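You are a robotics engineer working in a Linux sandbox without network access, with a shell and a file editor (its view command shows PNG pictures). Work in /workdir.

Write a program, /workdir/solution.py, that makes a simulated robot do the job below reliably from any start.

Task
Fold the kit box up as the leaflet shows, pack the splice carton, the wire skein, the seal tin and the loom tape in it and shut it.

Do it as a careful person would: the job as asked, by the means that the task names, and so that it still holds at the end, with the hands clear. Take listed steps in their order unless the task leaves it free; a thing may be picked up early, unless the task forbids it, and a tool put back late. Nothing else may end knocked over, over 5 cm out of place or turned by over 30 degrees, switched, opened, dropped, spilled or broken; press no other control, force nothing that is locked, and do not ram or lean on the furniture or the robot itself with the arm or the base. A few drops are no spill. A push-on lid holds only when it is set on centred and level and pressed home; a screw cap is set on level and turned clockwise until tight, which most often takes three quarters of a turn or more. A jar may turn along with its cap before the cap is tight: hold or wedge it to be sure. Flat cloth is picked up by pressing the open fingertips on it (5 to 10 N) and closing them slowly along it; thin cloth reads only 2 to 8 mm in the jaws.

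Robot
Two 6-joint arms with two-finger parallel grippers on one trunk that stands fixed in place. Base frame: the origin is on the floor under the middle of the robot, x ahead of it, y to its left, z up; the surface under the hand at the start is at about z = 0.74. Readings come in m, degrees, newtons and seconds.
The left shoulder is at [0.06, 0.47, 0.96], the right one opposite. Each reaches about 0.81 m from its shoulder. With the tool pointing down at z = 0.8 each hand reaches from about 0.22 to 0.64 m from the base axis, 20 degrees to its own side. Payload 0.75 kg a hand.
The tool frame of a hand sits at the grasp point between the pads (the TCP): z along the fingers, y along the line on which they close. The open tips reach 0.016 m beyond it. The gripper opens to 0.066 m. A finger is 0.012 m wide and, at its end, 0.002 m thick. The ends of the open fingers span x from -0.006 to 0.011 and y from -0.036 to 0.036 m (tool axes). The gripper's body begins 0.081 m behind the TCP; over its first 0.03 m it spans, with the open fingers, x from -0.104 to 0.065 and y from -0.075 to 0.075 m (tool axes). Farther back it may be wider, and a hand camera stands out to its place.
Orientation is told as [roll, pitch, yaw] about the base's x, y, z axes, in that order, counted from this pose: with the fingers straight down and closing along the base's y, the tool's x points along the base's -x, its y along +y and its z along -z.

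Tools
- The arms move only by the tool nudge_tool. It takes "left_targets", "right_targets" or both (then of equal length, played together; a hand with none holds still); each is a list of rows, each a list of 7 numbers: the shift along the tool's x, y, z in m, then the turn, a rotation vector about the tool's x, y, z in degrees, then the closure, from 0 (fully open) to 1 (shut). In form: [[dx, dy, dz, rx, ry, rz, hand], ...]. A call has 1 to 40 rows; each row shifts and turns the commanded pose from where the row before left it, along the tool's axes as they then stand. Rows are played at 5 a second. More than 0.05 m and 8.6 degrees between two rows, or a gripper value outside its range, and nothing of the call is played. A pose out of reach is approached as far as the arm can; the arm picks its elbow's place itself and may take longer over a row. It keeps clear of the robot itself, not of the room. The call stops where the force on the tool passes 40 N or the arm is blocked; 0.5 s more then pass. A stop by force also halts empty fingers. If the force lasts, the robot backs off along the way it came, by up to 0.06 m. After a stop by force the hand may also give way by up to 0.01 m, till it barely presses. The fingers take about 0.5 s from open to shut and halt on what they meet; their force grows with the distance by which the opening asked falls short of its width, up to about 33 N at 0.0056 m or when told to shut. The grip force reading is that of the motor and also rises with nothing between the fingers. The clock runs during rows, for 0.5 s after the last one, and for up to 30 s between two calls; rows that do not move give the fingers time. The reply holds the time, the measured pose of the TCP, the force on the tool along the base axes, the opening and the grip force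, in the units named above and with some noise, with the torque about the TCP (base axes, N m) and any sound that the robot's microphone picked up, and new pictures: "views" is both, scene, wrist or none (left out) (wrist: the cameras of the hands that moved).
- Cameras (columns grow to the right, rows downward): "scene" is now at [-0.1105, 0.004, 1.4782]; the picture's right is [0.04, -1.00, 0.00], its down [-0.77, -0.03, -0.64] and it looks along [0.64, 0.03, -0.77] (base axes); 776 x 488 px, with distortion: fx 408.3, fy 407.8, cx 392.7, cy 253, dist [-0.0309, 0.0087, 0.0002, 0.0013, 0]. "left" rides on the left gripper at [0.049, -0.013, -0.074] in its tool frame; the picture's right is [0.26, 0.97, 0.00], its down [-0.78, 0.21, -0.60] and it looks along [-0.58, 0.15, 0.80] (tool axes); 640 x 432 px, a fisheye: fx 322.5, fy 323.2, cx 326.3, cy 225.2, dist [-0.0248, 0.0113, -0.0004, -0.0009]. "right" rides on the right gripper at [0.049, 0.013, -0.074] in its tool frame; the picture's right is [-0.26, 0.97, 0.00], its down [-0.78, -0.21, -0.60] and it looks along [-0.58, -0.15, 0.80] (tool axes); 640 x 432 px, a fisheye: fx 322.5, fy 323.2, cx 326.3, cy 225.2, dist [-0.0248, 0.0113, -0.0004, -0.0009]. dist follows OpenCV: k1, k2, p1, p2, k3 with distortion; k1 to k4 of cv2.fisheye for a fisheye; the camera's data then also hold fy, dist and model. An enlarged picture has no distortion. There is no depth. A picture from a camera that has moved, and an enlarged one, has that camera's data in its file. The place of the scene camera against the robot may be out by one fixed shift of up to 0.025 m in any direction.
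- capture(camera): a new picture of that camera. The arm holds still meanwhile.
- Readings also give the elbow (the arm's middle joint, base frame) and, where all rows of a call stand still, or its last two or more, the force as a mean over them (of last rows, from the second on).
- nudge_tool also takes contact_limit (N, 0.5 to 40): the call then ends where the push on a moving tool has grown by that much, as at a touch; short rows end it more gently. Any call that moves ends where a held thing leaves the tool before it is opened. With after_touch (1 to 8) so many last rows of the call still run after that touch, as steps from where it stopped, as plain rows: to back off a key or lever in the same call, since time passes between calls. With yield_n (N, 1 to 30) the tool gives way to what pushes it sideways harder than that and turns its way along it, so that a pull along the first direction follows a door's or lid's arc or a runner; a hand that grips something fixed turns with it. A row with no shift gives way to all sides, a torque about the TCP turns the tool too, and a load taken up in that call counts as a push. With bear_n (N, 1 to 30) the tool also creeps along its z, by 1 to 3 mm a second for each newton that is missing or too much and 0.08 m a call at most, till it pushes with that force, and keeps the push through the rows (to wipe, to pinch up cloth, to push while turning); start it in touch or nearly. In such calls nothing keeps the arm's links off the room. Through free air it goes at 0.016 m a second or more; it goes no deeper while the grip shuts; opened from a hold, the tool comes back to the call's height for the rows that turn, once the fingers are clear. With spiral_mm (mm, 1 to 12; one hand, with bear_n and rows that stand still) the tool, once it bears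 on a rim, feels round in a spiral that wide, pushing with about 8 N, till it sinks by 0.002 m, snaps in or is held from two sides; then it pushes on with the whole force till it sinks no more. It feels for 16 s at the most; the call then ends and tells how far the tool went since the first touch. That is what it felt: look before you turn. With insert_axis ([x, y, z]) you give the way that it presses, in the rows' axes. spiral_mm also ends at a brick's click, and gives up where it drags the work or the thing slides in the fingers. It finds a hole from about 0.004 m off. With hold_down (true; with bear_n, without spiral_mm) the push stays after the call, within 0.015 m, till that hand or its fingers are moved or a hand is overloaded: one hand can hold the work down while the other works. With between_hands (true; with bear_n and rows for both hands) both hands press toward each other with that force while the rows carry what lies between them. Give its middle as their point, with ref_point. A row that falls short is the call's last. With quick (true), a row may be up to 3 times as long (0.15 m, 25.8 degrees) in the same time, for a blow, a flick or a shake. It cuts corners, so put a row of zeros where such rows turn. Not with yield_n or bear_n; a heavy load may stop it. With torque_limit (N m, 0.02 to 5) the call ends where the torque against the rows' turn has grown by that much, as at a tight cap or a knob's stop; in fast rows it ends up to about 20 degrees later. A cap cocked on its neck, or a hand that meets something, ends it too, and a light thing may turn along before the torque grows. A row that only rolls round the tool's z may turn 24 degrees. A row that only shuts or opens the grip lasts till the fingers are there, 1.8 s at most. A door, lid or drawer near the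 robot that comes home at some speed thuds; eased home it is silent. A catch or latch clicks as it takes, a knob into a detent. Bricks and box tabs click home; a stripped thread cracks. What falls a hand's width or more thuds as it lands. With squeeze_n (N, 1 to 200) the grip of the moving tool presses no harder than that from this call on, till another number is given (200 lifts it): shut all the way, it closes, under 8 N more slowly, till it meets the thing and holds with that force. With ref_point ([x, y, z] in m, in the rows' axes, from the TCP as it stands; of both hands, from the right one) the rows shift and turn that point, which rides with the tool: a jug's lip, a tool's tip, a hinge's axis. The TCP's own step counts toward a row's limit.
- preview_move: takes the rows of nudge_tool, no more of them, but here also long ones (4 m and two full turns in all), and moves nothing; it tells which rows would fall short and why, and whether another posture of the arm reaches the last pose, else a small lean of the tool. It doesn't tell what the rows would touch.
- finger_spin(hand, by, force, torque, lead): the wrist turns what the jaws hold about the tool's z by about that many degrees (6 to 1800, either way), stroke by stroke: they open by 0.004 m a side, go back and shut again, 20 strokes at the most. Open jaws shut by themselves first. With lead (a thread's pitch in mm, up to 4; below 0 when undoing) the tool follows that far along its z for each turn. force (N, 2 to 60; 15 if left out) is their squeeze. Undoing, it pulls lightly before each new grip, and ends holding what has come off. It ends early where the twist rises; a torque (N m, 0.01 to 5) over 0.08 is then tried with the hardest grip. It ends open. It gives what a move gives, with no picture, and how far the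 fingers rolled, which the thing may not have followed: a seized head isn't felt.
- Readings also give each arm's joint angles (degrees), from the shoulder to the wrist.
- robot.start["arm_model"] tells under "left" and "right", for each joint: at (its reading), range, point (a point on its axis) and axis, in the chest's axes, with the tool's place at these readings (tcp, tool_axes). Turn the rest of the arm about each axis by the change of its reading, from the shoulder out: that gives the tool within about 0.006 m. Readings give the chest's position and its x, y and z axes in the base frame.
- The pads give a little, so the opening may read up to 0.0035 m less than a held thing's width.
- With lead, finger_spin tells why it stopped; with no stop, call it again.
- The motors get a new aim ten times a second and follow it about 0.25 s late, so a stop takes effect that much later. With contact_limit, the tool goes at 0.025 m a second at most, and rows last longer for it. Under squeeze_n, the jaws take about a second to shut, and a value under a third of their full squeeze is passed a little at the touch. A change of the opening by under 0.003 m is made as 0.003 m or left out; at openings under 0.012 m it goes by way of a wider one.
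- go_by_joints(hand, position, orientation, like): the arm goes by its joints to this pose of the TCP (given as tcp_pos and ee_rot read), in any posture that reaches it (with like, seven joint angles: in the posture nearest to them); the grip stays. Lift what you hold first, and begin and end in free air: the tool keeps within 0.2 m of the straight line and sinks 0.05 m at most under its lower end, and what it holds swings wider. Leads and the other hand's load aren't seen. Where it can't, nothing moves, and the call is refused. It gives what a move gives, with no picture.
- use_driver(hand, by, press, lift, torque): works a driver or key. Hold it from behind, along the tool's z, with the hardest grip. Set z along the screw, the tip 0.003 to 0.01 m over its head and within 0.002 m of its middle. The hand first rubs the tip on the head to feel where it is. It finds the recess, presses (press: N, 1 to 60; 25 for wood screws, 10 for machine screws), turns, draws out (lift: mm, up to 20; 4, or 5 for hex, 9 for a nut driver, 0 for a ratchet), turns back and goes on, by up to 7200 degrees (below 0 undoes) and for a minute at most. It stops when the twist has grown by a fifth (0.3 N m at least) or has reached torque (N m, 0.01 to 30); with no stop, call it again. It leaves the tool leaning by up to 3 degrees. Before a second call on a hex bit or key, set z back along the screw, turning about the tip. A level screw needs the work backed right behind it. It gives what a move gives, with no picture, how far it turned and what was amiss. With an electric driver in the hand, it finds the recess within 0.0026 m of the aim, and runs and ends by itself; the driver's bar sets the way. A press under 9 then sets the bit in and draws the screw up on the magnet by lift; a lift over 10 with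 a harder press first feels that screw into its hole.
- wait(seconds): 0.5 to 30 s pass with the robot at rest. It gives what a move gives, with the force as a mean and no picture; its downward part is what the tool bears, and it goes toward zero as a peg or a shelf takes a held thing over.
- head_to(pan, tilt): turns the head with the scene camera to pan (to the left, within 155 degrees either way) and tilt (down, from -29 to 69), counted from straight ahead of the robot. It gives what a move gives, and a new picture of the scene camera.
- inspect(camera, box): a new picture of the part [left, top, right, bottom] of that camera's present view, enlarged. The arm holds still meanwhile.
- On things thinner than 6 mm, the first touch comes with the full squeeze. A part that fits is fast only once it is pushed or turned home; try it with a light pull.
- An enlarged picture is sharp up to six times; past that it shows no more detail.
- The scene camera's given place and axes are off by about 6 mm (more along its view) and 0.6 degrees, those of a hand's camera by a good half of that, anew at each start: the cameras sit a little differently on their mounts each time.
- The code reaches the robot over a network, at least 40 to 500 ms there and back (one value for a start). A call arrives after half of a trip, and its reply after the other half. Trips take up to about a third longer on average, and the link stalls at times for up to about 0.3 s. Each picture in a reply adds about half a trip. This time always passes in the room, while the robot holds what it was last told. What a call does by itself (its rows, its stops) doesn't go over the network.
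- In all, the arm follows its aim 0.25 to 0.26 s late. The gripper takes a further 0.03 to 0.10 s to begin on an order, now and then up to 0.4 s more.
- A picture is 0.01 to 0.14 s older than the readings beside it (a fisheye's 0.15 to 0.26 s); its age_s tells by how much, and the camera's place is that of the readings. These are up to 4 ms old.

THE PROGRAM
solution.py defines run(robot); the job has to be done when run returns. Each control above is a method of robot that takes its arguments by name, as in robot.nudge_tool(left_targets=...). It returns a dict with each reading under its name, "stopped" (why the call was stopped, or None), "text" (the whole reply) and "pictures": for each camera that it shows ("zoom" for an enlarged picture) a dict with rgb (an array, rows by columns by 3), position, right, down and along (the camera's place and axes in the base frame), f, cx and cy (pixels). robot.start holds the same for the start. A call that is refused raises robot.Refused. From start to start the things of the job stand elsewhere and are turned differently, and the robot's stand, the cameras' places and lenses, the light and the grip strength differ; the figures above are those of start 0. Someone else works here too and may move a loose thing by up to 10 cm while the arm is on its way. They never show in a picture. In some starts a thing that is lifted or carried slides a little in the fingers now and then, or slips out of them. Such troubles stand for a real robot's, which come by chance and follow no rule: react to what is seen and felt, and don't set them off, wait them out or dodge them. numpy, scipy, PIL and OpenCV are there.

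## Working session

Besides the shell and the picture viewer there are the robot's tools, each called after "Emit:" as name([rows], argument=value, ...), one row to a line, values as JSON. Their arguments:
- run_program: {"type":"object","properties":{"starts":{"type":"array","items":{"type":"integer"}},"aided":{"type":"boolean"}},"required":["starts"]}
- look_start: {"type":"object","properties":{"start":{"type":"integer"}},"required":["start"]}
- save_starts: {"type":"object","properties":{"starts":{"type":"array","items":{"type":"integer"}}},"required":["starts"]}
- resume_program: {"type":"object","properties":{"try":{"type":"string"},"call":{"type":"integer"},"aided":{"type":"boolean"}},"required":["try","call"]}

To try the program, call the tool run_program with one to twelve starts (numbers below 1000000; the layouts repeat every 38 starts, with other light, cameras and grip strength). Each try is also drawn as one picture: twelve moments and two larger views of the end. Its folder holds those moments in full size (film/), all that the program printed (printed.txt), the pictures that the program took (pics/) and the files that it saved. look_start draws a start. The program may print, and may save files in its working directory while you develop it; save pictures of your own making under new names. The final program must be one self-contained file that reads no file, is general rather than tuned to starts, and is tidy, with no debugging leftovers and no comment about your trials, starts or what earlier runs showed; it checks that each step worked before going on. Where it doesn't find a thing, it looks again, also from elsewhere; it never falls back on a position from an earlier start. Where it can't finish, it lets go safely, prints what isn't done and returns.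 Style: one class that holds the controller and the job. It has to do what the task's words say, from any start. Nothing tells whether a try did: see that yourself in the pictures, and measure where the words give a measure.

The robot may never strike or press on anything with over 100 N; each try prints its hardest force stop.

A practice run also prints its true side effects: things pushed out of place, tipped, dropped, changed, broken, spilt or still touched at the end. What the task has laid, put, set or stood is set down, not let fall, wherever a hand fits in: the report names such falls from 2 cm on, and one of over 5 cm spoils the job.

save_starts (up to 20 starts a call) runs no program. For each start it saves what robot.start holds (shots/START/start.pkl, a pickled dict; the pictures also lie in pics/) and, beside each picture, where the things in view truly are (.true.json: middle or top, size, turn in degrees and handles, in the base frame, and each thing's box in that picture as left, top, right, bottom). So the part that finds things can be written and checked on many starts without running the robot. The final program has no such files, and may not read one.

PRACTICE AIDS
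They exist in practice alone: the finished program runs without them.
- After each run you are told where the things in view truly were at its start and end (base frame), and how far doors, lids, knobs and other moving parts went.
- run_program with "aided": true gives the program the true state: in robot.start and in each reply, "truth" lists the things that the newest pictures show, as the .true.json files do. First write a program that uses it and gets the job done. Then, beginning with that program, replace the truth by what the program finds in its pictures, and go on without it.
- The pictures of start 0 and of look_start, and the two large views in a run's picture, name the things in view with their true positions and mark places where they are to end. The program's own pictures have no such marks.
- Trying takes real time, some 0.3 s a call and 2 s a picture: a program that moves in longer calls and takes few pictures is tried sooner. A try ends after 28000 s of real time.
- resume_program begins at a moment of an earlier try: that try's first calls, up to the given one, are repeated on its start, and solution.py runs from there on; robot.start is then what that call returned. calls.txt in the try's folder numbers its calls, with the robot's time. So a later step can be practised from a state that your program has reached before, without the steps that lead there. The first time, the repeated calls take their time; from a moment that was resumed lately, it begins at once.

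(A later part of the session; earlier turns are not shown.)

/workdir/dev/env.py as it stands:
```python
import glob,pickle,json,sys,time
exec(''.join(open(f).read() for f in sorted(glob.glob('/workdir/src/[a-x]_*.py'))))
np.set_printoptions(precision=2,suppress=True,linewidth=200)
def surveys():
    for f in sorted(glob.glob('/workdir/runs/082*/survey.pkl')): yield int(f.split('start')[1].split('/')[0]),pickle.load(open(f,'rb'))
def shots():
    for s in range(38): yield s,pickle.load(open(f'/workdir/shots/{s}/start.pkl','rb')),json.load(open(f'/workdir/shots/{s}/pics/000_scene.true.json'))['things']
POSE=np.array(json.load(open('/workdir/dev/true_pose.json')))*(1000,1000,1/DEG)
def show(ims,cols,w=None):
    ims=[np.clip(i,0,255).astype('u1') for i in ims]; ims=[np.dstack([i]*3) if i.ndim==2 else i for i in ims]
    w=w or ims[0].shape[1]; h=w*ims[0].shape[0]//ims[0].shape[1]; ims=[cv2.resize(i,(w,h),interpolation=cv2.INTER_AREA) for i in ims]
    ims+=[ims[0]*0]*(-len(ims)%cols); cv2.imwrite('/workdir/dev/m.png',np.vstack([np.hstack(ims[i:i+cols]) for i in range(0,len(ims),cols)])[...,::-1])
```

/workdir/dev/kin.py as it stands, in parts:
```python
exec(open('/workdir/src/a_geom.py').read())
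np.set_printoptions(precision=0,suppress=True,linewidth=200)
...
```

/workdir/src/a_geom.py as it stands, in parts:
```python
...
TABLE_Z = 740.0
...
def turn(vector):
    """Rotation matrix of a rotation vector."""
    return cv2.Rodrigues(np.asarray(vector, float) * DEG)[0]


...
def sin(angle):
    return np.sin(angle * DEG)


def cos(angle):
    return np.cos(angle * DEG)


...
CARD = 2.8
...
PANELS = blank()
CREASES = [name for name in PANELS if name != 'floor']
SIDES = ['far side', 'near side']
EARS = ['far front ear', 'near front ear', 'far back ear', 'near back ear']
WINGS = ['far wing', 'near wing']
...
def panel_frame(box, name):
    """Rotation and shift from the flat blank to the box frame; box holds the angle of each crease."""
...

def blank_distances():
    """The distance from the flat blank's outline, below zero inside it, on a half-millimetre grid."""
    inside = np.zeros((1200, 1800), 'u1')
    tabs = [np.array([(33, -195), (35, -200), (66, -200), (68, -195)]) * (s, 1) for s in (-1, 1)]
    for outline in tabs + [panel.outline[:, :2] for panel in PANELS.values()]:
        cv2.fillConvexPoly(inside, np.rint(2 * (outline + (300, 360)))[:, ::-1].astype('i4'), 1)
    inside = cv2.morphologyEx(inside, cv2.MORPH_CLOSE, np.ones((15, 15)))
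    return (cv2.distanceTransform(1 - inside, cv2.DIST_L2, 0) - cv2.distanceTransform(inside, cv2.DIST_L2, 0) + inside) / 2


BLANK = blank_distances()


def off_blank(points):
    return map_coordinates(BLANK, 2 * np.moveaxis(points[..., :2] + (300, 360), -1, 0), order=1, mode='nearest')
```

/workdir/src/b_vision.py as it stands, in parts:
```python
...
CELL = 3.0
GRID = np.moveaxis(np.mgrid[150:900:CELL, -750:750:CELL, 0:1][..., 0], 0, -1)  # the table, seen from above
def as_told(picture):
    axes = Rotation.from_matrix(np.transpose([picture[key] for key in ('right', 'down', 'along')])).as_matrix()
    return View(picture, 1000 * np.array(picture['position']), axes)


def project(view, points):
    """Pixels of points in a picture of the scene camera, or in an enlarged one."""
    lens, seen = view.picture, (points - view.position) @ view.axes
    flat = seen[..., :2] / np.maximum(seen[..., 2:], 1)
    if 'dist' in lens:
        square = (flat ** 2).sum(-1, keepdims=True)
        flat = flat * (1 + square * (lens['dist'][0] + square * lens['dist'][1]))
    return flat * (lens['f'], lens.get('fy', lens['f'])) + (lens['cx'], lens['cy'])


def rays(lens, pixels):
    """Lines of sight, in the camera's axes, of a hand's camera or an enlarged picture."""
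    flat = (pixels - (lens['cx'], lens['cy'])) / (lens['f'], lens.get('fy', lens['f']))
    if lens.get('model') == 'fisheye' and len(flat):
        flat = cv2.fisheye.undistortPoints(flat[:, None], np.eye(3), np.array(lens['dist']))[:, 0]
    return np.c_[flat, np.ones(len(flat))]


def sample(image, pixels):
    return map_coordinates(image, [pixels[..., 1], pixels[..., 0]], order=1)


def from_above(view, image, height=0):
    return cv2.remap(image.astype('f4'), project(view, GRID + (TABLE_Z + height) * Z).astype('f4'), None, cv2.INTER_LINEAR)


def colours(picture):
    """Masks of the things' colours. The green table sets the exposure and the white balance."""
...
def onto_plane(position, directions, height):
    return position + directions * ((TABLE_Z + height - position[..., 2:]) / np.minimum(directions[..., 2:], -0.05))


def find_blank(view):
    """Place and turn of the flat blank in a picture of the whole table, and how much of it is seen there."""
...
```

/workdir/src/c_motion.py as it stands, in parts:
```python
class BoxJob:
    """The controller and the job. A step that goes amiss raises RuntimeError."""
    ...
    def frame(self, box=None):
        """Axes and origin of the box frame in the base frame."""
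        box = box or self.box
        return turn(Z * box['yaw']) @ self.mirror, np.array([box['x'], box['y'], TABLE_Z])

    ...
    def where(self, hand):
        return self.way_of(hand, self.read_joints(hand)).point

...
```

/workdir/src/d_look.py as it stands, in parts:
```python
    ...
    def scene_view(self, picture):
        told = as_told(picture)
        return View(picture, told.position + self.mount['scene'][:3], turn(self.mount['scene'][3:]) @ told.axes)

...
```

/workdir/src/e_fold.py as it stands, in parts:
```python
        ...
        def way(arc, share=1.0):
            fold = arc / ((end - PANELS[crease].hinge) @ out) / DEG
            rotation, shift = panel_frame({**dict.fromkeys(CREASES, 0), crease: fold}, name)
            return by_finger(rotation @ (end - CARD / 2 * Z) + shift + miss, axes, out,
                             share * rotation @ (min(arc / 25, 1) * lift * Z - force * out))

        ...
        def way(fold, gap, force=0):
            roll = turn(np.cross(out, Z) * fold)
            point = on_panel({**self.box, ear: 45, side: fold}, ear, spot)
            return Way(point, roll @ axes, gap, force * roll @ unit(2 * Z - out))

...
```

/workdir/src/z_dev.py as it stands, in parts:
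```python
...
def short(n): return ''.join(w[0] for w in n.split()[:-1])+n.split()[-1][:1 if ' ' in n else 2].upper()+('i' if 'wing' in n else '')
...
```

```bash
cd /workdir; cat > dev/t2.py <<'E'
exec(open('dev/env.py').read())
S=dict(surveys())
show([S[s]['scene']['rgb'] for s in (28,7,20,36)],2,700)
for s in (28,):
    for t in S[s]['truth2']:
        if 'kit box ' not in t['name']: print(t)
E
python3 dev/t2.py
```

```text
{'name': 'kit box', 'centre': [0.442, -0.145, 0.741], 'size': [0.183, 0.193, 0.003], 'yaw': 1.0, 'tilt': 0, 'foot_top_z': [0.74, 0.743]}
{'name': 'splice carton', 'centre': [0.615, -0.229, 0.75], 'size': [0.07, 0.042, 0.02], 'yaw': -100.0, 'tilt': 0, 'foot_top_z': [0.74, 0.76]}
{'name': 'wire skein', 'centre': [0.453, 0.33, 0.749], 'size': [0.1, 0.046, 0.018], 'yaw': -85.0, 'tilt': 0, 'foot_top_z': [0.74, 0.758]}
{'name': 'seal tin', 'centre': [0.414, -0.513, 0.749], 'size': [0.051, 0.051, 0.019], 'yaw': 64.0, 'tilt': 0, 'foot_top_z': [0.74, 0.759]}
{'name': 'loom tape', 'centre': [0.559, -0.406, 0.749], 'size': [0.054, 0.054, 0.019], 'yaw': 152.0, 'tilt': 0, 'foot_top_z': [0.74, 0.759]}
```

View /workdir/dev/m.png

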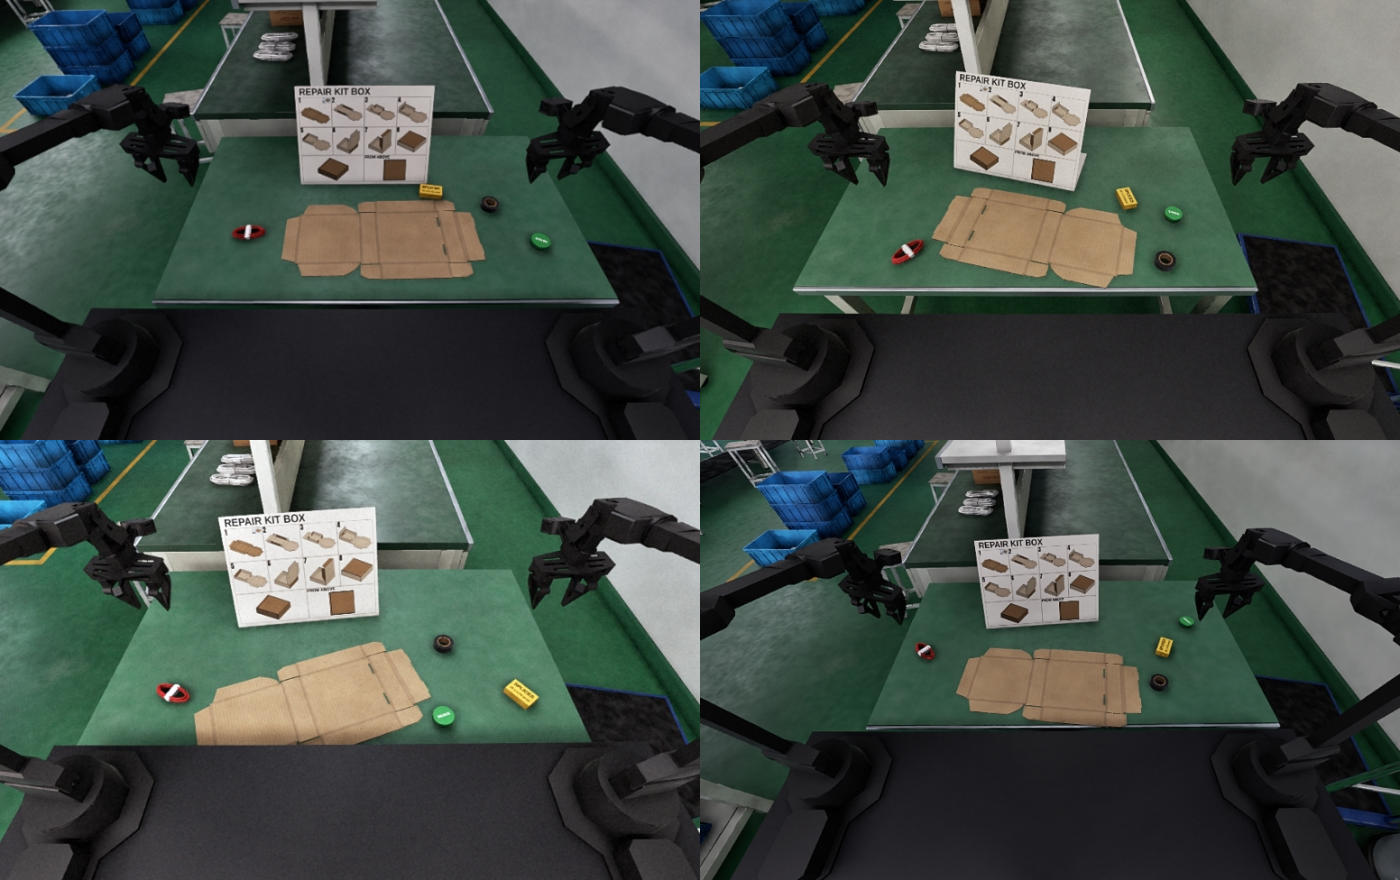

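```bash
cd /workdir; cat >> dev/env.py <<'E'
def logs(pat='*'):
    for f in sorted(glob.glob(f'/workdir/runs/{pat}/log.pkl')):
        for e in pickle.load(open(f,'rb')):
            if e[1] is not None: yield (f.split('/')[-2],)+tuple(e)
E
cat > dev/t2.py <<'E'
exec(open('dev/env.py').read())
L=list(logs()); print(len(L), [(e[0][:3],e[1]) for e in L]); print(L[0][2]['rgb'].shape)
pick=[e for e in L if e[0][:3] in('045','046','049','079','081')]
show([e[2]['rgb'] for e in pick[1:4]+pick[5:7]+pick[8:11]+pick[-1:]],3,520)
E
python3 dev/t2.py
```

```text
Traceback (most recent call last):
  File "/workdir/dev/t2.py", line 2, in <module>
    L=list(logs()); print(len(L), [(e[0][:3],e[1]) for e in L]); print(L[0][2]['rgb'].shape)
  File "<string>", line 16, in logs
KeyError: 1
```

View /workdir/dev/m.png

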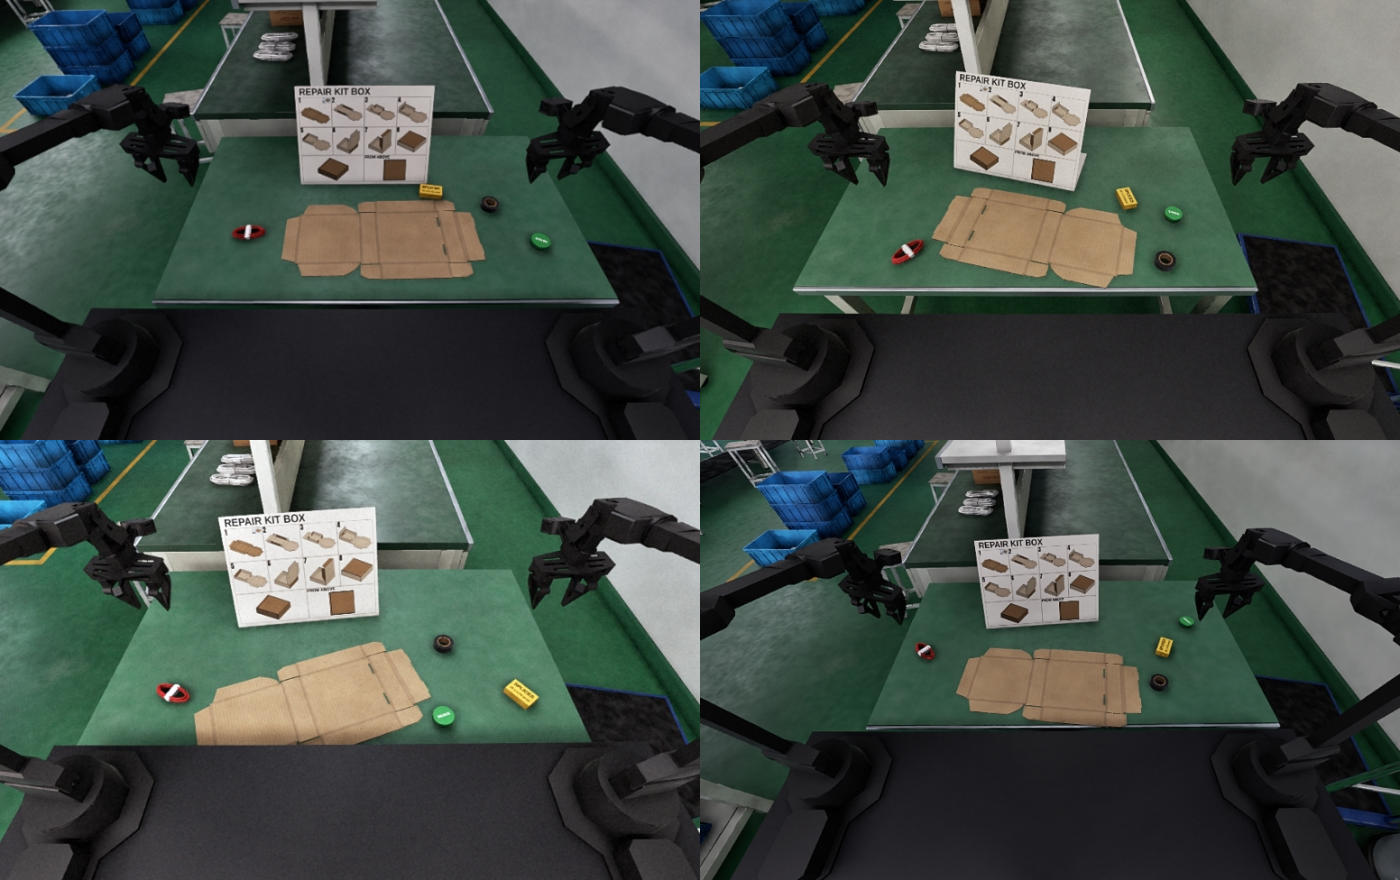

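```bash
cd /workdir; sed -i 's/if e\[1\] is not None: yield/if isinstance(e,tuple) and len(e)==5 and isinstance(e[1],dict): yield/' dev/env.py; python3 dev/t2.py
```

```text
88 [('032', 2), ('032', 10), ('032', 18), ('032', 21), ('033', 18), ('033', 21), ('034', 2), ('034', 16), ('034', 28), ('035', 2), ('035', 17), ('035', 29), ('035', 45), ('036', 2), ('036', 17), ('036', 29), ('036', 45), ('037', 17), ('037', 29), ('038', 5), ('038', 50), ('040', 2), ('045', 2), ('045', 60), ('046', 89), ('046', 101), ('050', 125), ('051', 129), ('053', 113), ('054', 126), ('055', 120), ('062', 130), ('062', 135), ('063', 136), ('063', 140), ('067', 133), ('069', 133), ('070', 142), ('071', 154), ('072', 157), ('072', 168), ('072', 178), ('073', 147), ('073', 167), ('073', 178), ('073', 188), ('074', 168), ('074', 188), ('075', 176), ('075', 191), ('075', 201), ('076', 183), ('076', 203), ('077', 194), ('077', 204), ('077', 215), ('078', 194), ('078', 212), ('078', 213), ('078', 224), ('078', 225), ('078', 234), ('078', 235), ('078', 242), ('078', 249), ('078', 252), ('078', 258), ('078', 260), ('079', 194), ('079', 211), ('079', 212), ('079', 223), ('079', 224), ('079', 233), ('079', 234), ('080', 223), ('080', 224), ('080', 233), ('080', 234), ('080', 242), ('080', 249), ('080', 252), ('080', 258), ('080', 260), ('081', 249), ('081', 253), ('081', 256), ('081', 258)]
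(487, 776, 3)
```

View /workdir/dev/m.png

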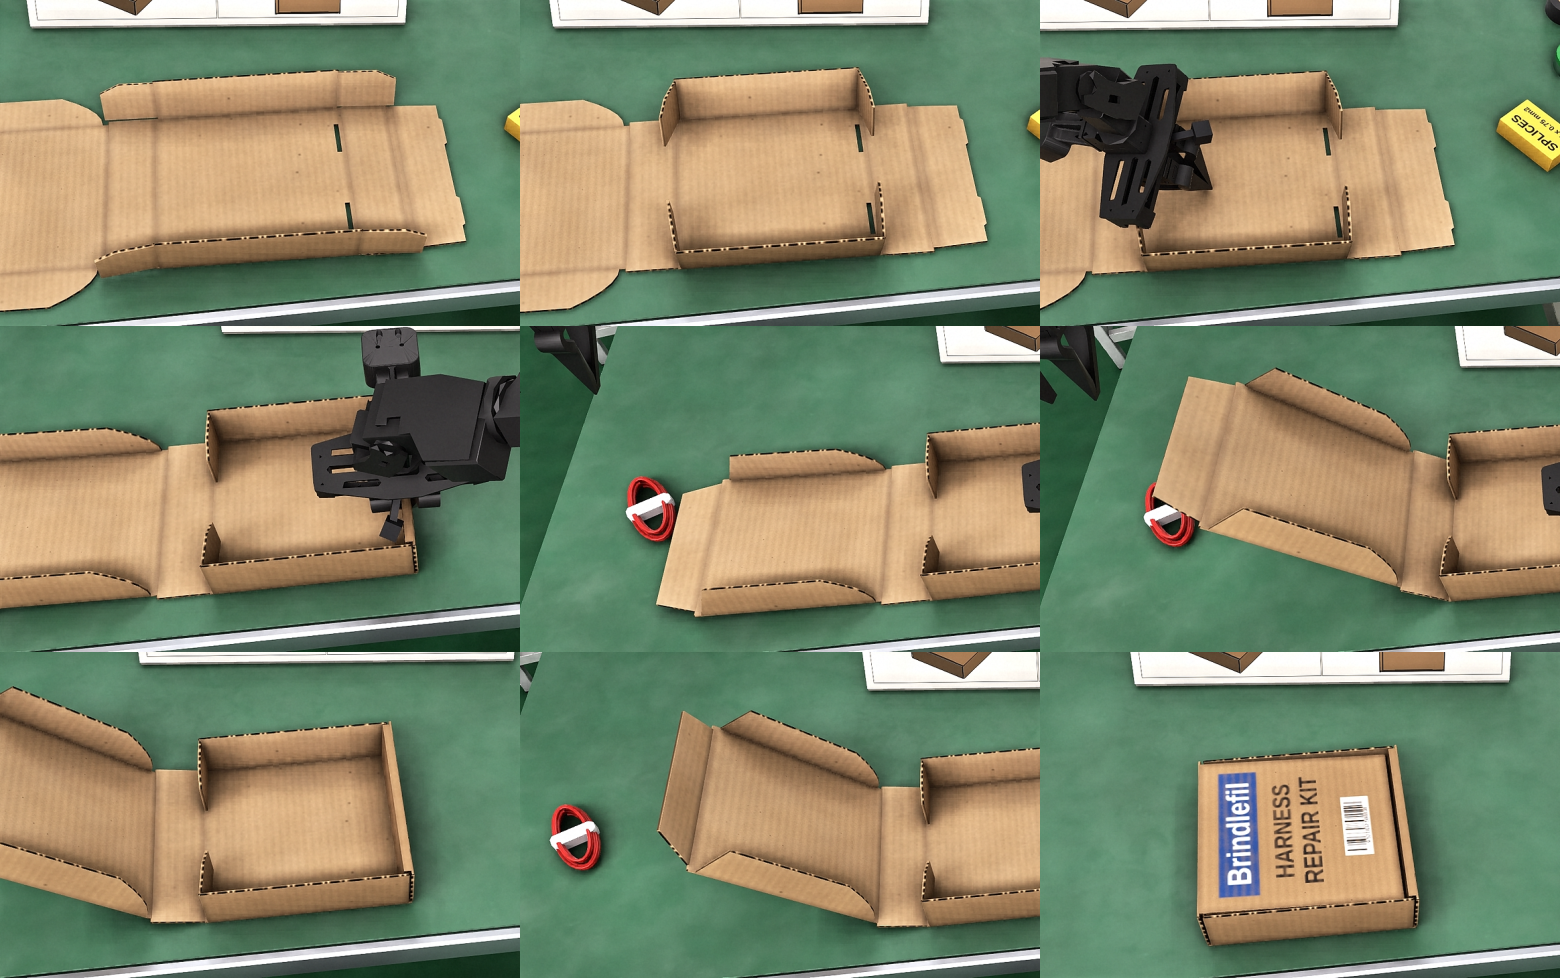

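```bash
cd /workdir; python3 - <<'E'
s=open('src/a_geom.py').read()
s=s.replace('''def blank_distances():''','''def rim(name):
    """Points, 3 mm apart, along the cut edge that comes to face up."""
    outline = PANELS[name].outline
    return np.vstack([np.linspace(a, b, int(np.linalg.norm(b - a) / 3), endpoint=False)
                      for a, b in zip(outline, np.roll(outline, 1, 0)) if min(abs(a[0]), abs(b[0])) > 110])


def blank_distances():''')
s=s.replace('''BLANK = blank_distances()
''','''BLANK = blank_distances()
SLABS = {name: np.vstack([panel.outline + s * CARD / 2 * Z for s in (-1, 1)]) for name, panel in PANELS.items()}
RIMS = {name: rim(name) for name in SIDES + EARS + WINGS}
''')
open('src/a_geom.py','w').write(s)
E
cat >> src/d_look.py <<'E'

    def on_box(self, box, shapes):
        """Where points of the panels, given as on the flat blank, lie in the base frame."""
        axes, origin = self.frame(box)
        return [origin + (points @ rotation.T + shift) @ axes.T
                for points, (rotation, shift) in zip(shapes.values(), (panel_frame(box, name) for name in shapes))]

    def fit_box(self, view, creases):
        """Fits the box's place and these creases to its outline and its dark cut edges.
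        Returns the share of the fitted box at which the picture shows the table instead."""
        masks, reach = colours(view.picture), np.linalg.norm(self.frame()[1] - view.position)
        pixel = reach / view.picture['f']
        evidence = np.where(masks['card'], 1, np.where(masks['dark'], 0, -1)).astype('f4') * pixel ** 2
        seams = cv2.morphologyEx(masks['light'], cv2.MORPH_BLACKHAT, np.ones((int(3 / pixel) * 2 + 1,) * 2))
        seams = cv2.GaussianBlur(np.clip(seams - 0.15, 0, 0.6) * ~masks['table'], (0, 0), 1.5 / pixel)

        def cover(box):
            drawn = np.zeros(evidence.shape, 'u1')
            for slab in self.on_box(box, SLABS):
                cv2.fillConvexPoly(drawn, cv2.convexHull((16 * project(view, slab)).astype('i4')), 1, shift=4)
            return drawn.view(bool)

        def likeness(box):
            return (evidence[cover(box)].sum() + 40 * sample(seams, project(view, np.vstack(self.on_box(box, RIMS)))).sum()
                    - 0.5 * sum(abs(box[name] - self.box[name]) for name in creases))

        slides = [{'x': 0.5}, {'y': 0.5}, {'yaw': 0.2}]
        folds = [{name: 1} for name in creases] + [{name: -1, PANELS[name].parent: 1} for name in creases
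                                                   if name in ('lid', 'flap') and PANELS[name].parent in creases]
        box = self.box
        for changes, step, count in ([(slides, step, 3) for step in (48, 24, 12, 6)] + [(folds, 4, 25)]
                                     + [(slides + folds, step, 3) for step in (3, 2)] + [(folds, 3, 30)]
                                     + [(slides + folds, step, 2) for step in (2, 1, 1, 0.5)]):
            for change in changes:
                tries = [{**box, **{key: box[key] + i * step * share for key, share in change.items()}}
                         for i in range(-count, count + 1)]
                box = max((each for each in tries if all(-12 < each[name] < 135 for name in creases)), key=likeness, default=box)
        self.box.update(box)
        return masks['table'][cover(box)].mean()
E
cat > dev/t2.py <<'E'
exec(open('dev/env.py').read())
exec([l for l in open('src/z_dev.py') if l.startswith('def short')][0])
class R: start=pickle.load(open('shots/23/start.pkl','rb'))
j=BoxJob(R); j.offset,j.mount,_=pickle.load(open('dev/cal.pkl','rb'))[23]
rng=np.random.default_rng(0); ims=[]
sel=[('035',17),('035',29),('045',2),('045',60),('046',89),('046',101),('050',125),('062',135),('070',142),('075',176),('079',211),('079',224),('080',233),('080',234),('080',242),('081',256)]
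for r,n,pic,box,tr,goal in logs():
    if (r[:3],n) not in sel: continue
    box={k:float(box[k]) for k in ['x','y','yaw']+CREASES}
    free=SIDES+EARS+['front wall'] if r<'062' else ['back wall','lid','flap']+WINGS+EARS[2:]
    j.box=dict(box); j.box['x']+=rng.normal()*15; j.box['y']+=rng.normal()*15; j.box['yaw']+=rng.normal()*4
    for k in free: j.box[k]=np.clip(j.box[k]+rng.normal()*10,0,120)
    v=j.scene_view(pic); t=time.time(); q=j.fit_box(v,free)
    print(r[:3],n,'%.3f %.1fs'%(q,time.time()-t),' '.join(f"{short(k)}{'=' if k in tr else '~'}{box[k]:.0f}{j.box[k]-box[k]:+.1f}" for k in ['x','y','yaw']+free))
    im=pic['rgb'].copy()
    for p in j.on_box(j.box,{k:p.outline for k,p in PANELS.items()}): cv2.polylines(im,[(project(v,p)*16).astype('i4')],True,(0,255,255),1,cv2.LINE_AA,4)
    ims.append(im)
show(ims,4,480)
E
python3 dev/t2.py
```

```text
035 17 0.004 0.9s X=431-1.1 Y=-55+8.5 YA=-1+0.8 fS=0+3.5 nS=0+3.0 ffE=-0+1.6 nfE=0+8.5 fbE=0-1.5 nbE=0+21.5 fW=0+4.0
035 29 0.003 0.9s X=427+2.7 Y=-58+7.4 YA=-4+0.7 fS=1-0.7 nS=0+0.5 ffE=0+0.5 nfE=0+1.0 fbE=0-1.5 nbE=0+0.1 fW=0+1.4
045 2 0.007 0.8s X=432-1.2 Y=-57+7.0 YA=-1+0.0 fS~0+4.0 nS~0+8.0 ffE=-0+1.9 nfE=-0+5.5 fbE~0-1.0 nbE~0+0.5 fW=-0+5.2
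045 60 0.004 0.9s X=430+3.6 Y=-56+6.9 YA=-2+1.1 fS~79+3.4 nS~93-10.4 ffE=3+0.6 nfE=-3-0.6 fbE~-1+1.8 nbE=-8-0.2 fW=0-0.6
046 89 0.004 1.0s X=429+3.4 Y=-54+8.0 YA=-2+0.8 fS~73+3.3 nS~75-1.4 ffE=82-0.6 nfE=87+2.1 fbE~76+0.1 nbE~83+2.5 fW=0+1.2
046 101 0.004 0.9s X=429+3.6 Y=-52+6.4 YA=-2+1.0 fS=73+4.6 nS=75-1.4 ffE=82+1.5 nfE=87+4.8 fbE=76+7.0 nbE=83-0.8 fW=0-1.5
050 125 0.015 1.0s X=430+3.7 Y=-53+18.2 YA=-3+0.9 fS~86-3.5 nS~86-3.2 ffE=82-94.1 nfE=87-10.7 fbE~76+16.7 nbE~83+16.3 fW=50-20.0
062 135 0.001 1.0s X=428+2.3 Y=-53+8.8 YA=-3+1.2 bW=0-0.4 LI~-0+18.2 FL~0+0.0 fWi~0+0.0 nWi=0+9.4 fbE=76+0.5 nbE=83+20.0
070 142 0.002 1.0s X=428+2.1 Y=-56+8.5 YA=-3+1.0 bW=-0+0.0 LI=0+0.0 FL~0+6.3 fWi~0+5.8 nWi=0+12.9 fbE=75-7.5 nbE=82+16.9
075 176 0.004 1.0s X=426+0.7 Y=76+6.1 YA=-0-0.4 bW=37-6.4 LI~15+1.5 FL=1+6.8 fWi~52-12.4 nWi~0+6.0 fbE=89-2.9 nbE=95+2.5
079 211 0.004 1.0s X=425+1.0 Y=76+8.1 YA=0+0.9 bW=0+1.5 LI~-0+0.2 FL=0-0.1 fWi~91+1.9 nWi~96+1.2 fbE=89+3.0 nbE=95+3.4
079 224 0.003 1.0s X=429+0.3 Y=75+6.1 YA=-1+1.3 bW=33+2.0 LI~-0+6.9 FL=0-7.1 fWi~91+4.7 nWi~96-2.2 fbE=89+1.4 nbE=95-0.9
080 233 0.021 1.1s X=419-0.9 Y=4+6.4 YA=-0-4.2 bW=34-10.3 LI=8+4.1 FL=52-7.7 fWi=91-97.7 nWi=96+4.6 fbE=89-12.7 nbE=95+9.7
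080 234 0.052 1.1s X=419+1.4 Y=4+42.3 YA=-0+1.8 bW=34+12.7 LI=8-1.6 FL=52+69.4 fWi=91+10.5 nWi=96-11.0 fbE=89-101.2 nbE=95-37.7
080 242 0.001 1.2s X=422+2.3 Y=1+9.9 YA=-0+0.8 bW=91+3.8 LI=61-3.8 FL=51+3.4 fWi=91+28.0 nWi=96-2.6 fbE=93+2.0 nbE=94+22.8
081 256 0.007 1.1s X=416+2.4 Y=-5+8.3 YA=-1+0.6 bW=88+1.4 LI=93+0.4 FL=86-14.4 fWi~91-50.0 nWi~96+26.4 fbE=91+33.1 nbE=91+30.5
```

```bash
cd /workdir; cat > dev/t3.py <<'E'
exec(open('dev/env.py').read())
class R: pass
CAL=pickle.load(open('dev/cal.pkl','rb')); ims=[]
def leaf(v):
    m=colours(v.picture); w=cv2.morphologyEx((m['white']|(m['card']&False)).astype('u1'),cv2.MORPH_CLOSE,np.ones((5,5)))
    W=from_above(v,w)>0.5; W&=(abs(GRID[...,1])<400)&(GRID[...,0]>500)
    n,lab,st,_=cv2.connectedComponentsWithStats(W.astype('u1')); k=1+st[1:,4].argmax(); P=GRID[lab==k]
    top=from_above(v,m['table']|m['card'])[:,abs(GRID[0,:,1])<400].mean(1); xs=GRID[:,0,0]; e=xs[(xs<420)&(top<.5)].max()
    T=from_above(v,m['table'])[(xs>e+20)&(xs<e+200)].mean(0); ys=GRID[0,:,1]
    f=P[P[:,0]<P[:,0].min()+6]
    return e,P[:,0].min(),f[:,1].mean(),ys[(ys<-450)&(T<.3)].max(initial=-999),ys[(ys>450)&(T<.3)].min(initial=999)
for s,S in surveys():
    R.start=S['start']; j=BoxJob(R); j.offset,j.mount,_=CAL[s]; v=j.scene_view(S['scene']); print(s,np.array(leaf(v)))
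    if s==28:
        px=np.array([[301,185],[427,184],[295,86],[434,85]])*776/700; L=v.picture; d=np.c_[(px-(L['cx'],L['cy']))/L['f'],np.ones(4)]@v.axes.T
        b=onto_plane(v.position,d[:2],0); w=np.linalg.norm(b[0]-b[1])
        for h in (80,120,160,200): t=onto_plane(v.position,d[2:],h); print(h,w,np.linalg.norm(t[0]-t[1]),t.mean(0)-b.mean(0))
    m=colours(v.picture); ims.append(np.dstack([from_above(v,a) for a in(m['card']*200+m['red']*255+m['yellow']*255+m['white']*255,m['table']*90+m['green']*255+m['yellow']*255+m['white']*255+m['card']*130,m['dark']*200+m['white']*255)])[::-1,::-1])
show(ims,3); print(j.arm['left'])
for s,S,T in shots():
    v=as_told(S['pictures']['scene']); sc,*p=find_blank(v); d=POSE[s]-p; v=v._replace(position=v.position+(d[0],d[1],0))
    print(s,np.array(leaf(v)).astype(int),[int(np.hypot(t['centre'][0]-.06,abs(t['centre'][1])-.47)*1000) for t in T if 'kit' not in t['name']],end=' | ' if s%2==0 else '\n')
E
python3 dev/t3.py
```

```text
20 [ 228.    609.    311.19 -564.    999.  ]
23 [ 294.   642.  -225.5 -612.   597. ]
28 [ 246.    663.    166.38 -657.    999.  ]
80 421.3200992493712 575.2055097466556 [502.13  -1.92  80.  ]
120 421.3200992493712 539.6907020887937 [424.36  -0.66 120.  ]
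160 421.3200992493712 504.1758944309319 [346.59   0.61 160.  ]
200 421.3200992493712 468.66108677307 [268.83   1.87 200.  ]
3 [ 219.  621. -254. -612.  999.]
36 [ 243.    642.    213.71 -669.    999.  ]
7 [ 288.  633.  -36. -510.  999.]
Arm(shoulder=array([ 60., 470., 960.]), upper=np.float64(305.8575485418007), fore=np.float64(300.0618769520714), hand=np.float64(199.72415978043315))
0 [ 240  630 -215 -567  639] [528, 281, 464, 302] | 1 [ 234  627 -159 -672  576] [409, 537, 262, 363]
2 [ 237  627 -120 -555  732] [288, 465, 526, 487] | 3 [ 228  621 -256 -609  999] [434, 413, 488, 235]
4 [ 240  630 -213 -654  687] [292, 366, 483, 269] | 5 [ 216  621 -146 -558  999] [500, 339, 412, 302]
6 [ 339  741  -22 -567  999] [462, 355, 480, 379] | 7 [ 294  630  -39 -504  678] [591, 340, 482, 356]
8 [ 291  660  -14 -606  705] [633, 545, 478, 447] | 9 [ 240  759  264 -654  567] [308, 293, 430, 572]
10 [ 285  738 -239 -666  546] [322, 363, 640, 525] | 11 [ 213  603 -206 -672  999] [264, 256, 422, 530]
12 [ 243  615 -269 -705  504] [381, 317, 560, 553] | 13 [ 288  729 -126 -621  999] [364, 382, 583, 319]
14 [ 252  633  -64 -681  549] [556, 408, 493, 398] | 15 [ 240  687 -296 -999  453] [462, 344, 613, 350]
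16 [ 282  660 -245 -618  999] [343, 484, 570, 309] | 17 [ 288  717  201 -615  999] [678, 537, 445, 337]
18 [ 234  621  -63 -567  999] [600, 352, 450, 290] | 19 [ 288  705  -25 -615  744] [461, 356, 328, 481]
20 [ 219  600  318 -567  999] [294, 303, 337, 507] | 21 [ 222  624 -140 -663  597] [446, 501, 466, 288]
22 [ 240  624 -197 -561  999] [238, 585, 407, 541] | 23 [ 288  630 -228 -615  585] [408, 421, 491, 576]
24 [ 237  657  -31 -564  999] [272, 504, 444, 537] | 25 [ 240  696 -307 -999  453] [606, 509, 532, 497]
26 [ 222  645 -109 -615  738] [462, 354, 536, 262] | 27 [ 243  621  -36 -564  999] [579, 455, 332, 474]
28 [ 237  663 -152 -669  705] [605, 417, 356, 503] | 29 [ 234  651 -127 -711  660] [358, 407, 263, 466]
30 [ 207  600 -228 -663  534] [315, 274, 534, 452] | 31 [ 288  735  -65 -516  690] [679, 444, 428, 534]
32 [ 252  726 -107 -666  549] [504, 437, 538, 402] | 33 [ 285  627 -137 -615  999] [509, 437, 651, 354]
34 [ 240  705 -263 -711  489] [368, 391, 561, 350] | 35 [ 243  606  -93 -717  678] [454, 292, 361, 299]
36 [ 237  660  -57 -663  999] [475, 463, 593, 347] | 37 [ 243  684 -158 -501  999] [472, 320, 447, 340]
```

View /workdir/dev/m.png

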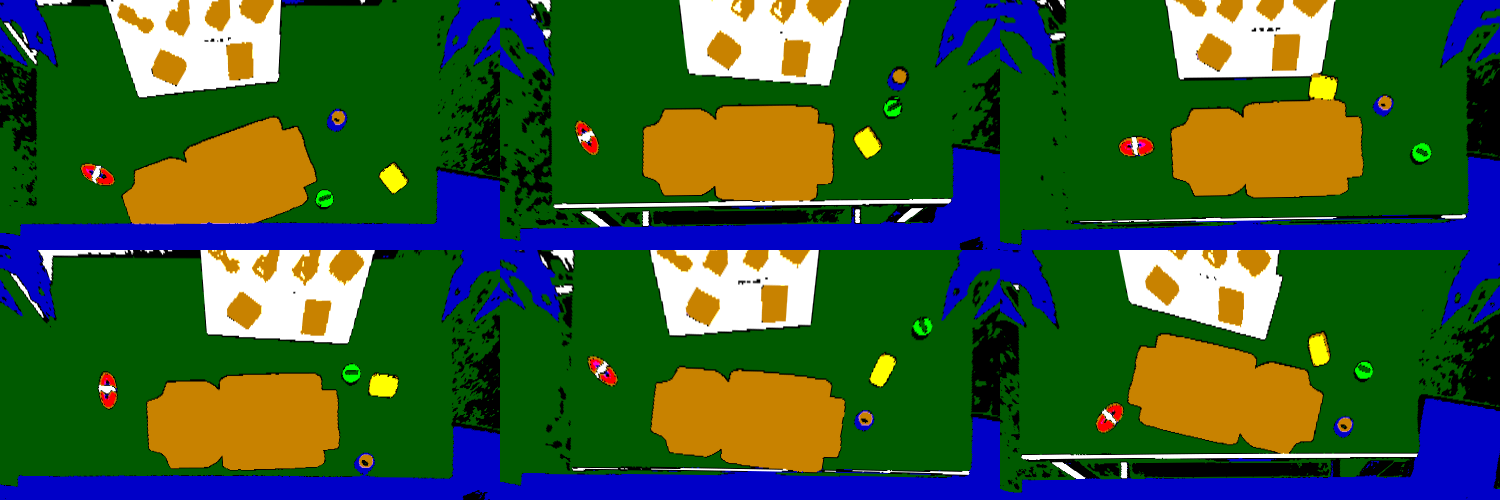

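```bash
cd /workdir; python3 - <<'E'
s=open('src/a_geom.py').read()
s+='''

# -------------------------------------------------------------------------------------- things

Thing = namedtuple('Thing', 'colour length width foot top corners slot')  # foot and top: of the coloured part
THINGS = {'splice carton': Thing('yellow', 70, 42, 0, 20, True, (33, 33)),
          'wire skein': Thing('red', 100, 46, 3, 13, False, (-33, 29)),
          'loom tape': Thing('dark', 54, 54, 0, 19, False, (32, -40)),
          'seal tin': Thing('green', 51, 51, 11, 19, False, (-33, -51))}


def solid(name, place):
    """Points round the top and the foot of a thing, in the base frame."""
    thing, angles = THINGS[name], np.arange(0, 360, 15)
    ring = np.c_[cos(angles), sin(angles), 0 * angles]
    if thing.corners:
        ring /= abs(ring).max(1, keepdims=True)
    ring = ring * (thing.length / 2, thing.width / 2, 0) @ turn(Z * place['yaw']).T
    return np.vstack([ring + (place['x'], place['y'], TABLE_Z + height) for height in (thing.foot, thing.top)])
'''
open('src/a_geom.py','w').write(s)
s=open('src/b_vision.py').read()
s=s.replace('''    """Pixels of points in a picture of the scene camera, or in an enlarged one."""
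    lens, seen = view.picture, (points - view.position) @ view.axes
    flat = seen[..., :2] / np.maximum(seen[..., 2:], 1)
''','''    """Pixels of points in the base frame."""
    lens, seen = view.picture, (points - view.position) @ view.axes
    flat = seen[..., :2] / np.maximum(seen[..., 2:], 1)
    if lens.get('model') == 'fisheye':
        radius = np.linalg.norm(flat, axis=-1, keepdims=True) + 1e-9
        flat = flat * np.arctan(radius) / radius
''')
s+='''

def covered(view, solids):
    """The part of the picture that convex solids cover."""
    drawn = np.zeros(view.picture['rgb'].shape[:2], 'u1')
    for points in solids:
        cv2.fillConvexPoly(drawn, cv2.convexHull((16 * project(view, points)).astype('i4')), 1, shift=4)
    return drawn.view(bool)


def climb(score, best, rounds):
    """Improves a dict of values. Each round tries each of its changes by so many steps either way."""
    for changes, step, count in rounds:
        for change in changes:
            best = max(({**best, **{key: best[key] + i * step * share for key, share in change.items()}}
                        for i in sorted(range(-count, count + 1), key=abs)), key=score)
    return best


def find_thing(view, name):
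    """Place and turn of a thing, or None where the picture does not show it."""
    thing = THINGS[name]
    mask = colours(view.picture)[thing.colour]
    radius = np.hypot(*np.mgrid[-24:25, -24:25]) * CELL - thing.length / 2
    inside, around = (radius < 0) & (radius > (-10 if thing.colour == 'dark' else -99)), (radius > 10) & (radius < 22)
    score = cv2.filter2D(from_above(view, mask, thing.top), -1, inside / inside.sum() - 1.5 * around / around.sum())
    evidence = np.where(mask, 1, -0.7)
    place = climb(lambda place: evidence[covered(view, [solid(name, place)])].sum(),
                  dict(zip(('x', 'y', 'yaw'), GRID.reshape(-1, 3)[score.argmax()])),
                  [([{'yaw': 3}, {'x': 1}, {'y': 1}], step, 4) for step in (8, 3, 1, 0.4)])
    return place if mask[covered(view, [solid(name, place)])].mean() > 0.35 and score.max() > 0.15 else None
'''
open('src/b_vision.py','w').write(s)
s=open('src/d_look.py').read()
s=s[:s.index('        def cover(box):')]+'''        def likeness(box):
            if not all(-12 < box[name] < 135 for name in creases):
                return -np.inf
            return (evidence[covered(view, self.on_box(box, SLABS))].sum()
                    + 40 * sample(seams, project(view, np.vstack(self.on_box(box, RIMS)))).sum()
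                    - sum(abs(box[name] - self.box[name]) for name in creases))

        slides = [{'x': 0.5}, {'y': 0.5}, {'yaw': 0.2}]
        folds = [{name: 1} for name in creases] + [{name: -1, PANELS[name].parent: 1} for name in creases
                                                   if name in ('lid', 'flap') and PANELS[name].parent in creases]
        self.box = climb(likeness, self.box, [(slides, step, 3) for step in (48, 24, 12, 6)] + [
            (folds, 4, 8), (slides + folds, 4, 3), (slides + folds, 2, 3), (folds, 4, 25),
            *((slides + folds, step, 2) for step in (3, 2, 1, 1, 0.5))])
        return masks['table'][covered(view, self.on_box(self.box, SLABS))].mean()
'''
open('src/d_look.py','w').write(s)
E
cat > dev/t3.py <<'E'
exec(open('dev/env.py').read())
class R: pass
CAL=pickle.load(open('dev/cal.pkl','rb')); ims=[]
def err(p,t): return 'None' if p is None else '%5.1f %5.1f %4.0f'%(p['x']-t['centre'][0]*1000,p['y']-t['centre'][1]*1000,((p['yaw']-t['yaw']+90)%180-90)*(t['size'][0]>.06))
for s,S in surveys():
    R.start=S['start']; j=BoxJob(R); j.offset,j.mount,_=CAL[s]; T={t['name']:t for t in S['truth2']}
    for n in THINGS:
        v=j.scene_view(S['items'][n]); p=find_thing(v,n); m=colours(v.picture)[THINGS[n].colour]
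        print(s,n[-4:],err(find_thing(j.scene_view(S['scene']),n),T[n]),'|',err(p,T[n]),'%.2f'%m[covered(v,[solid(n,p)])].mean() if p else '',end='   ' if n[-1] in'n' and n[-2]=='o' or n[-1]=='e' else '\n')
        im=v.picture['rgb'].copy(); im[cv2.Canny(m.astype('u1')*255,50,100)>0]=(255,0,255)
        if p: cv2.polylines(im,[cv2.convexHull((16*project(v,solid(n,p))).astype('i4'))],True,(0,255,255),2,cv2.LINE_AA,4)
        ims.append(im[60:-60,200:-200])
show(ims[:16],8,200)
for s,S,T in shots():
    v=as_told(S['pictures']['scene']); T={t['name']:t for t in T}
    for n in THINGS:
        p=find_thing(v,n)
        if n not in T: print(s,n,'hidden',p)
        elif p is None or np.hypot(p['x']-T[n]['centre'][0]*1000,p['y']-T[n]['centre'][1]*1000)>50: print(s,n,err(p,T[n]),end='; ')
E
python3 dev/t3.py
```

```text
20 rton   3.8   2.0   -5 |   5.0   1.0    2 0.92   20 kein   3.0  -6.0   -2 |   7.6  -0.8   -0 0.47
20 tape   7.6  -2.0    0 |   5.4  -0.6    0 0.66   20  tin   4.0   0.0    0 |   9.0  -2.0   -0 0.81
23 rton   8.6   7.0    0 |   9.0   7.0    1 0.92   23 kein  -2.0   5.0    7 |  -4.6   4.4    5 0.45
23 tape None | 120.0 -146.4    0 0.92   23  tin  11.0   6.0    0 |  11.8   6.0   -0 0.76
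28 rton   9.6  12.2    9 |   8.8  11.0    1 0.94   28 kein  -2.4   4.8   -6 |  -2.8   5.6   -3 0.56
28 tape  11.0  13.0    0 |  11.0  11.0    0 0.67   28  tin  15.8   7.0   -0 |  13.0   9.0   -0 0.76
3 rton  -6.0   0.0    0 |  -5.6   2.0    0 0.93   3 kein   3.0   5.0    3 |   1.0   2.0    0 0.50
3 tape -55.6   7.8   -0 | -55.6   8.8   -0 0.83   3  tin  -5.0   0.0    0 |  -4.0   0.0   -0 0.78
36 rton  -1.2  -4.0    2 |  -6.4  -2.8   -1 0.89   36 kein  10.4  -3.0    1 |   4.4  -6.6   -4 0.46
36 tape  -2.8  -2.0    0 |  -2.6  -3.0    0 0.65   36  tin  -5.0  -5.4   -0 |  -5.0  -5.0   -0 0.72
7 rton  -7.0   6.0   -4 |  -2.0   4.0   -1 0.91   7 kein  -4.0   1.2   11 |  -4.6   2.2    5 0.55
7 tape   1.0   4.0   -0 |  -2.0   4.0    0 0.64   7  tin  -6.4   4.0   -0 |  -1.0   4.0    0 0.76
10 wire skein None; 10 loom tape  76.0  75.0   -0; 12 seal tin None; 15 loom tape None; 15 seal tin None; 21 seal tin None; 23 wire skein None; 23 loom tape  76.4 -53.6    0; 25 seal tin None; 29 seal tin None; 32 loom tape 171.0 1196.6    0; 36 seal tin None; 37 loom tape 628.6 -549.0   -0; 
```

View /workdir/dev/m.png

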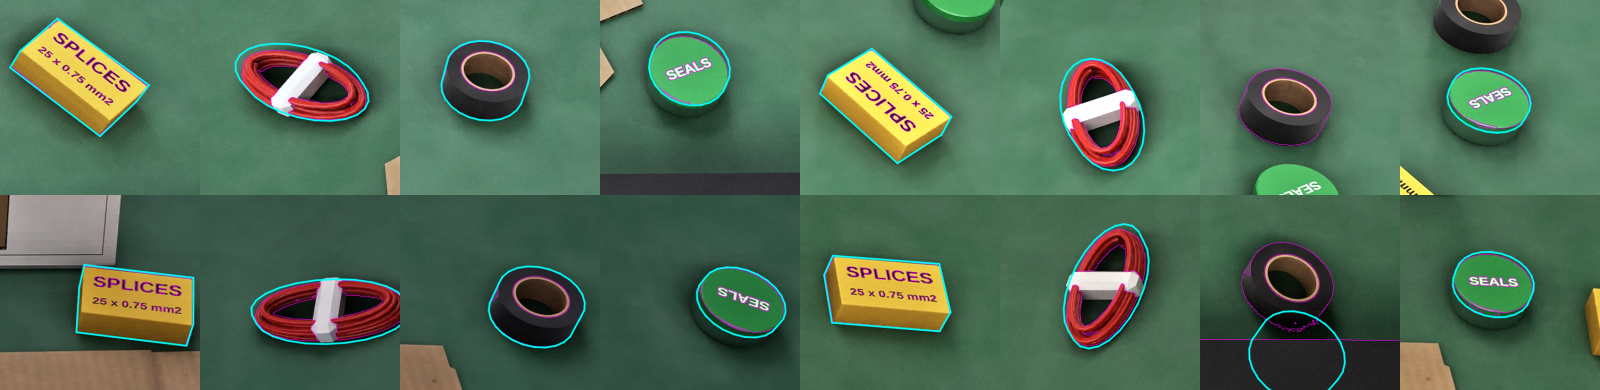

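```bash
cd /workdir; python3 - <<'E'
s=open('src/a_geom.py').read()
s=s[:s.index('Thing = namedtuple')]+'''Shape = namedtuple('Shape', 'length width foot top square', defaults=(False,))
Thing = namedtuple('Thing', 'body colour mark slot')  # mark: the part that has that colour; slot: its place in the box
THINGS = {'splice carton': Thing(Shape(70, 42, 0, 20, True), 'yellow', Shape(70, 42, 0, 20, True), (33, 33)),
          'wire skein': Thing(Shape(100, 46, 0, 18), 'red', Shape(91, 44, 3, 14), (-33, 29)),
          'loom tape': Thing(Shape(54, 54, 0, 19), 'card', Shape(35, 35, 19, 19), (32, -40)),
          'seal tin': Thing(Shape(51, 51, 0, 19), 'green', Shape(51, 51, 12, 19), (-33, -50))}


def solid(shape, place):
    """Points round the foot and the top of a shape that stands on the table at x, y and yaw."""
    angles = np.arange(0, 360, 15)
    ring = np.c_[cos(angles), sin(angles), 0 * angles]
    if shape.square:
        ring /= abs(ring).max(1, keepdims=True)
    ring = ring * (shape.length / 2, shape.width / 2, 0) @ turn(Z * place[2]).T
    return np.vstack([ring + (*place[:2], TABLE_Z + height) for height in (shape.foot, shape.top)])
'''
open('src/a_geom.py','w').write(s)
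s=open('src/b_vision.py').read()
s=s[:s.index('def find_thing')]+'''def find_thing(view, name):
    """Place and turn of a thing, or None where the picture does not show it whole."""
    def share(colour, near, far):
        ring = (near <= radius) & (radius < far)
        return cv2.filter2D(from_above(view, masks[colour], mark.top), -1, ring / ring.sum())

    def extent(points):
        return (points @ directions).max(0)

    (_, colour, mark, _), masks = THINGS[name], colours(view.picture)
    radius = np.hypot(*np.mgrid[-20:21, -20:21]) * CELL - mark.length / 2
    score = (share(colour, -99, 0) - share(colour, 4, 10)) * (share('dark', 2, 9) if colour == 'card' else 1)
    if score.max() < 0.08:
        return None
    middle = GRID.reshape(-1, 3)[score.argmax()]
    near = covered(view, [solid(Shape(*[1.3 * mark.length] * 2, mark.foot, mark.top), middle)])
    rows, columns = np.nonzero(masks[colour] & near)
    directions = np.array([turn(Z * angle)[0] for angle in range(0, 360, 15)]).T
    seen = extent(onto_plane(view.position, rays(view.picture, np.c_[columns, rows]) @ view.axes.T, mark.top))
    fit = min((least_squares(lambda place: extent(onto_plane(view.position, solid(mark, place) - view.position, mark.top)) - seen,
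                             middle + yaw * Z) for yaw in (0, 60, 120)), key=lambda fit: fit.cost)
    return fit.x if abs(fit.fun).mean() < 3.5 else None
'''
s=s.replace('''    """Lines of sight, in the camera's axes, of a hand's camera or an enlarged picture."""
    flat = (pixels - (lens['cx'], lens['cy'])) / (lens['f'], lens.get('fy', lens['f']))
    if lens.get('model') == 'fisheye' and len(flat):
        flat = cv2.fisheye.undistortPoints(flat[:, None], np.eye(3), np.array(lens['dist']))[:, 0]
''','''    """Lines of sight, in the camera's axes."""
    flat = (pixels - (lens['cx'], lens['cy'])) / (lens['f'], lens.get('fy', lens['f']))
    if 'dist' in lens and len(flat):
        model = cv2.fisheye if lens.get('model') == 'fisheye' else cv2
        flat = model.undistortPoints(flat[:, None], np.eye(3), np.array(lens['dist']))[:, 0]
''')
open('src/b_vision.py','w').write(s)
s=open('dev/t3.py').read()
s=s.replace("p['x']","p[0]").replace("p['y']","p[1]").replace("p['yaw']","p[2]").replace("solid(n,p)","solid(THINGS[n].mark,p)").replace("'%.2f'%m[covered(v,[solid(THINGS[n].mark,p)])].mean()","'%.1f %.1f'%(LAST.mean(),abs(LAST).mean())")
s=s.replace("class R: pass","""class R: pass
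ls=least_squares; H=[]
def least_squares(*a):
    global LAST; f=ls(*a); H.append(f); LAST=min(H[-3:],key=lambda f:f.cost).fun; return f""")
open('dev/t3.py','w').write(s)
E
python3 dev/t3.py
```

```text
Traceback (most recent call last):
  File "/workdir/dev/t3.py", line 12, in <module>
    print(s,n[-4:],err(find_thing(j.scene_view(S['scene']),n),T[n]),'|',err(p,T[n]),'%.1f %.1f'%(LAST.mean(),abs(LAST).mean()) if p else '',end='   ' if n[-1] in'n' and n[-2]=='o' or n[-1]=='e' else '\n')
                                                                                                                                  ^
ValueError: The truth value of an array with more than one element is ambiguous. Use a.any() or a.all()
```

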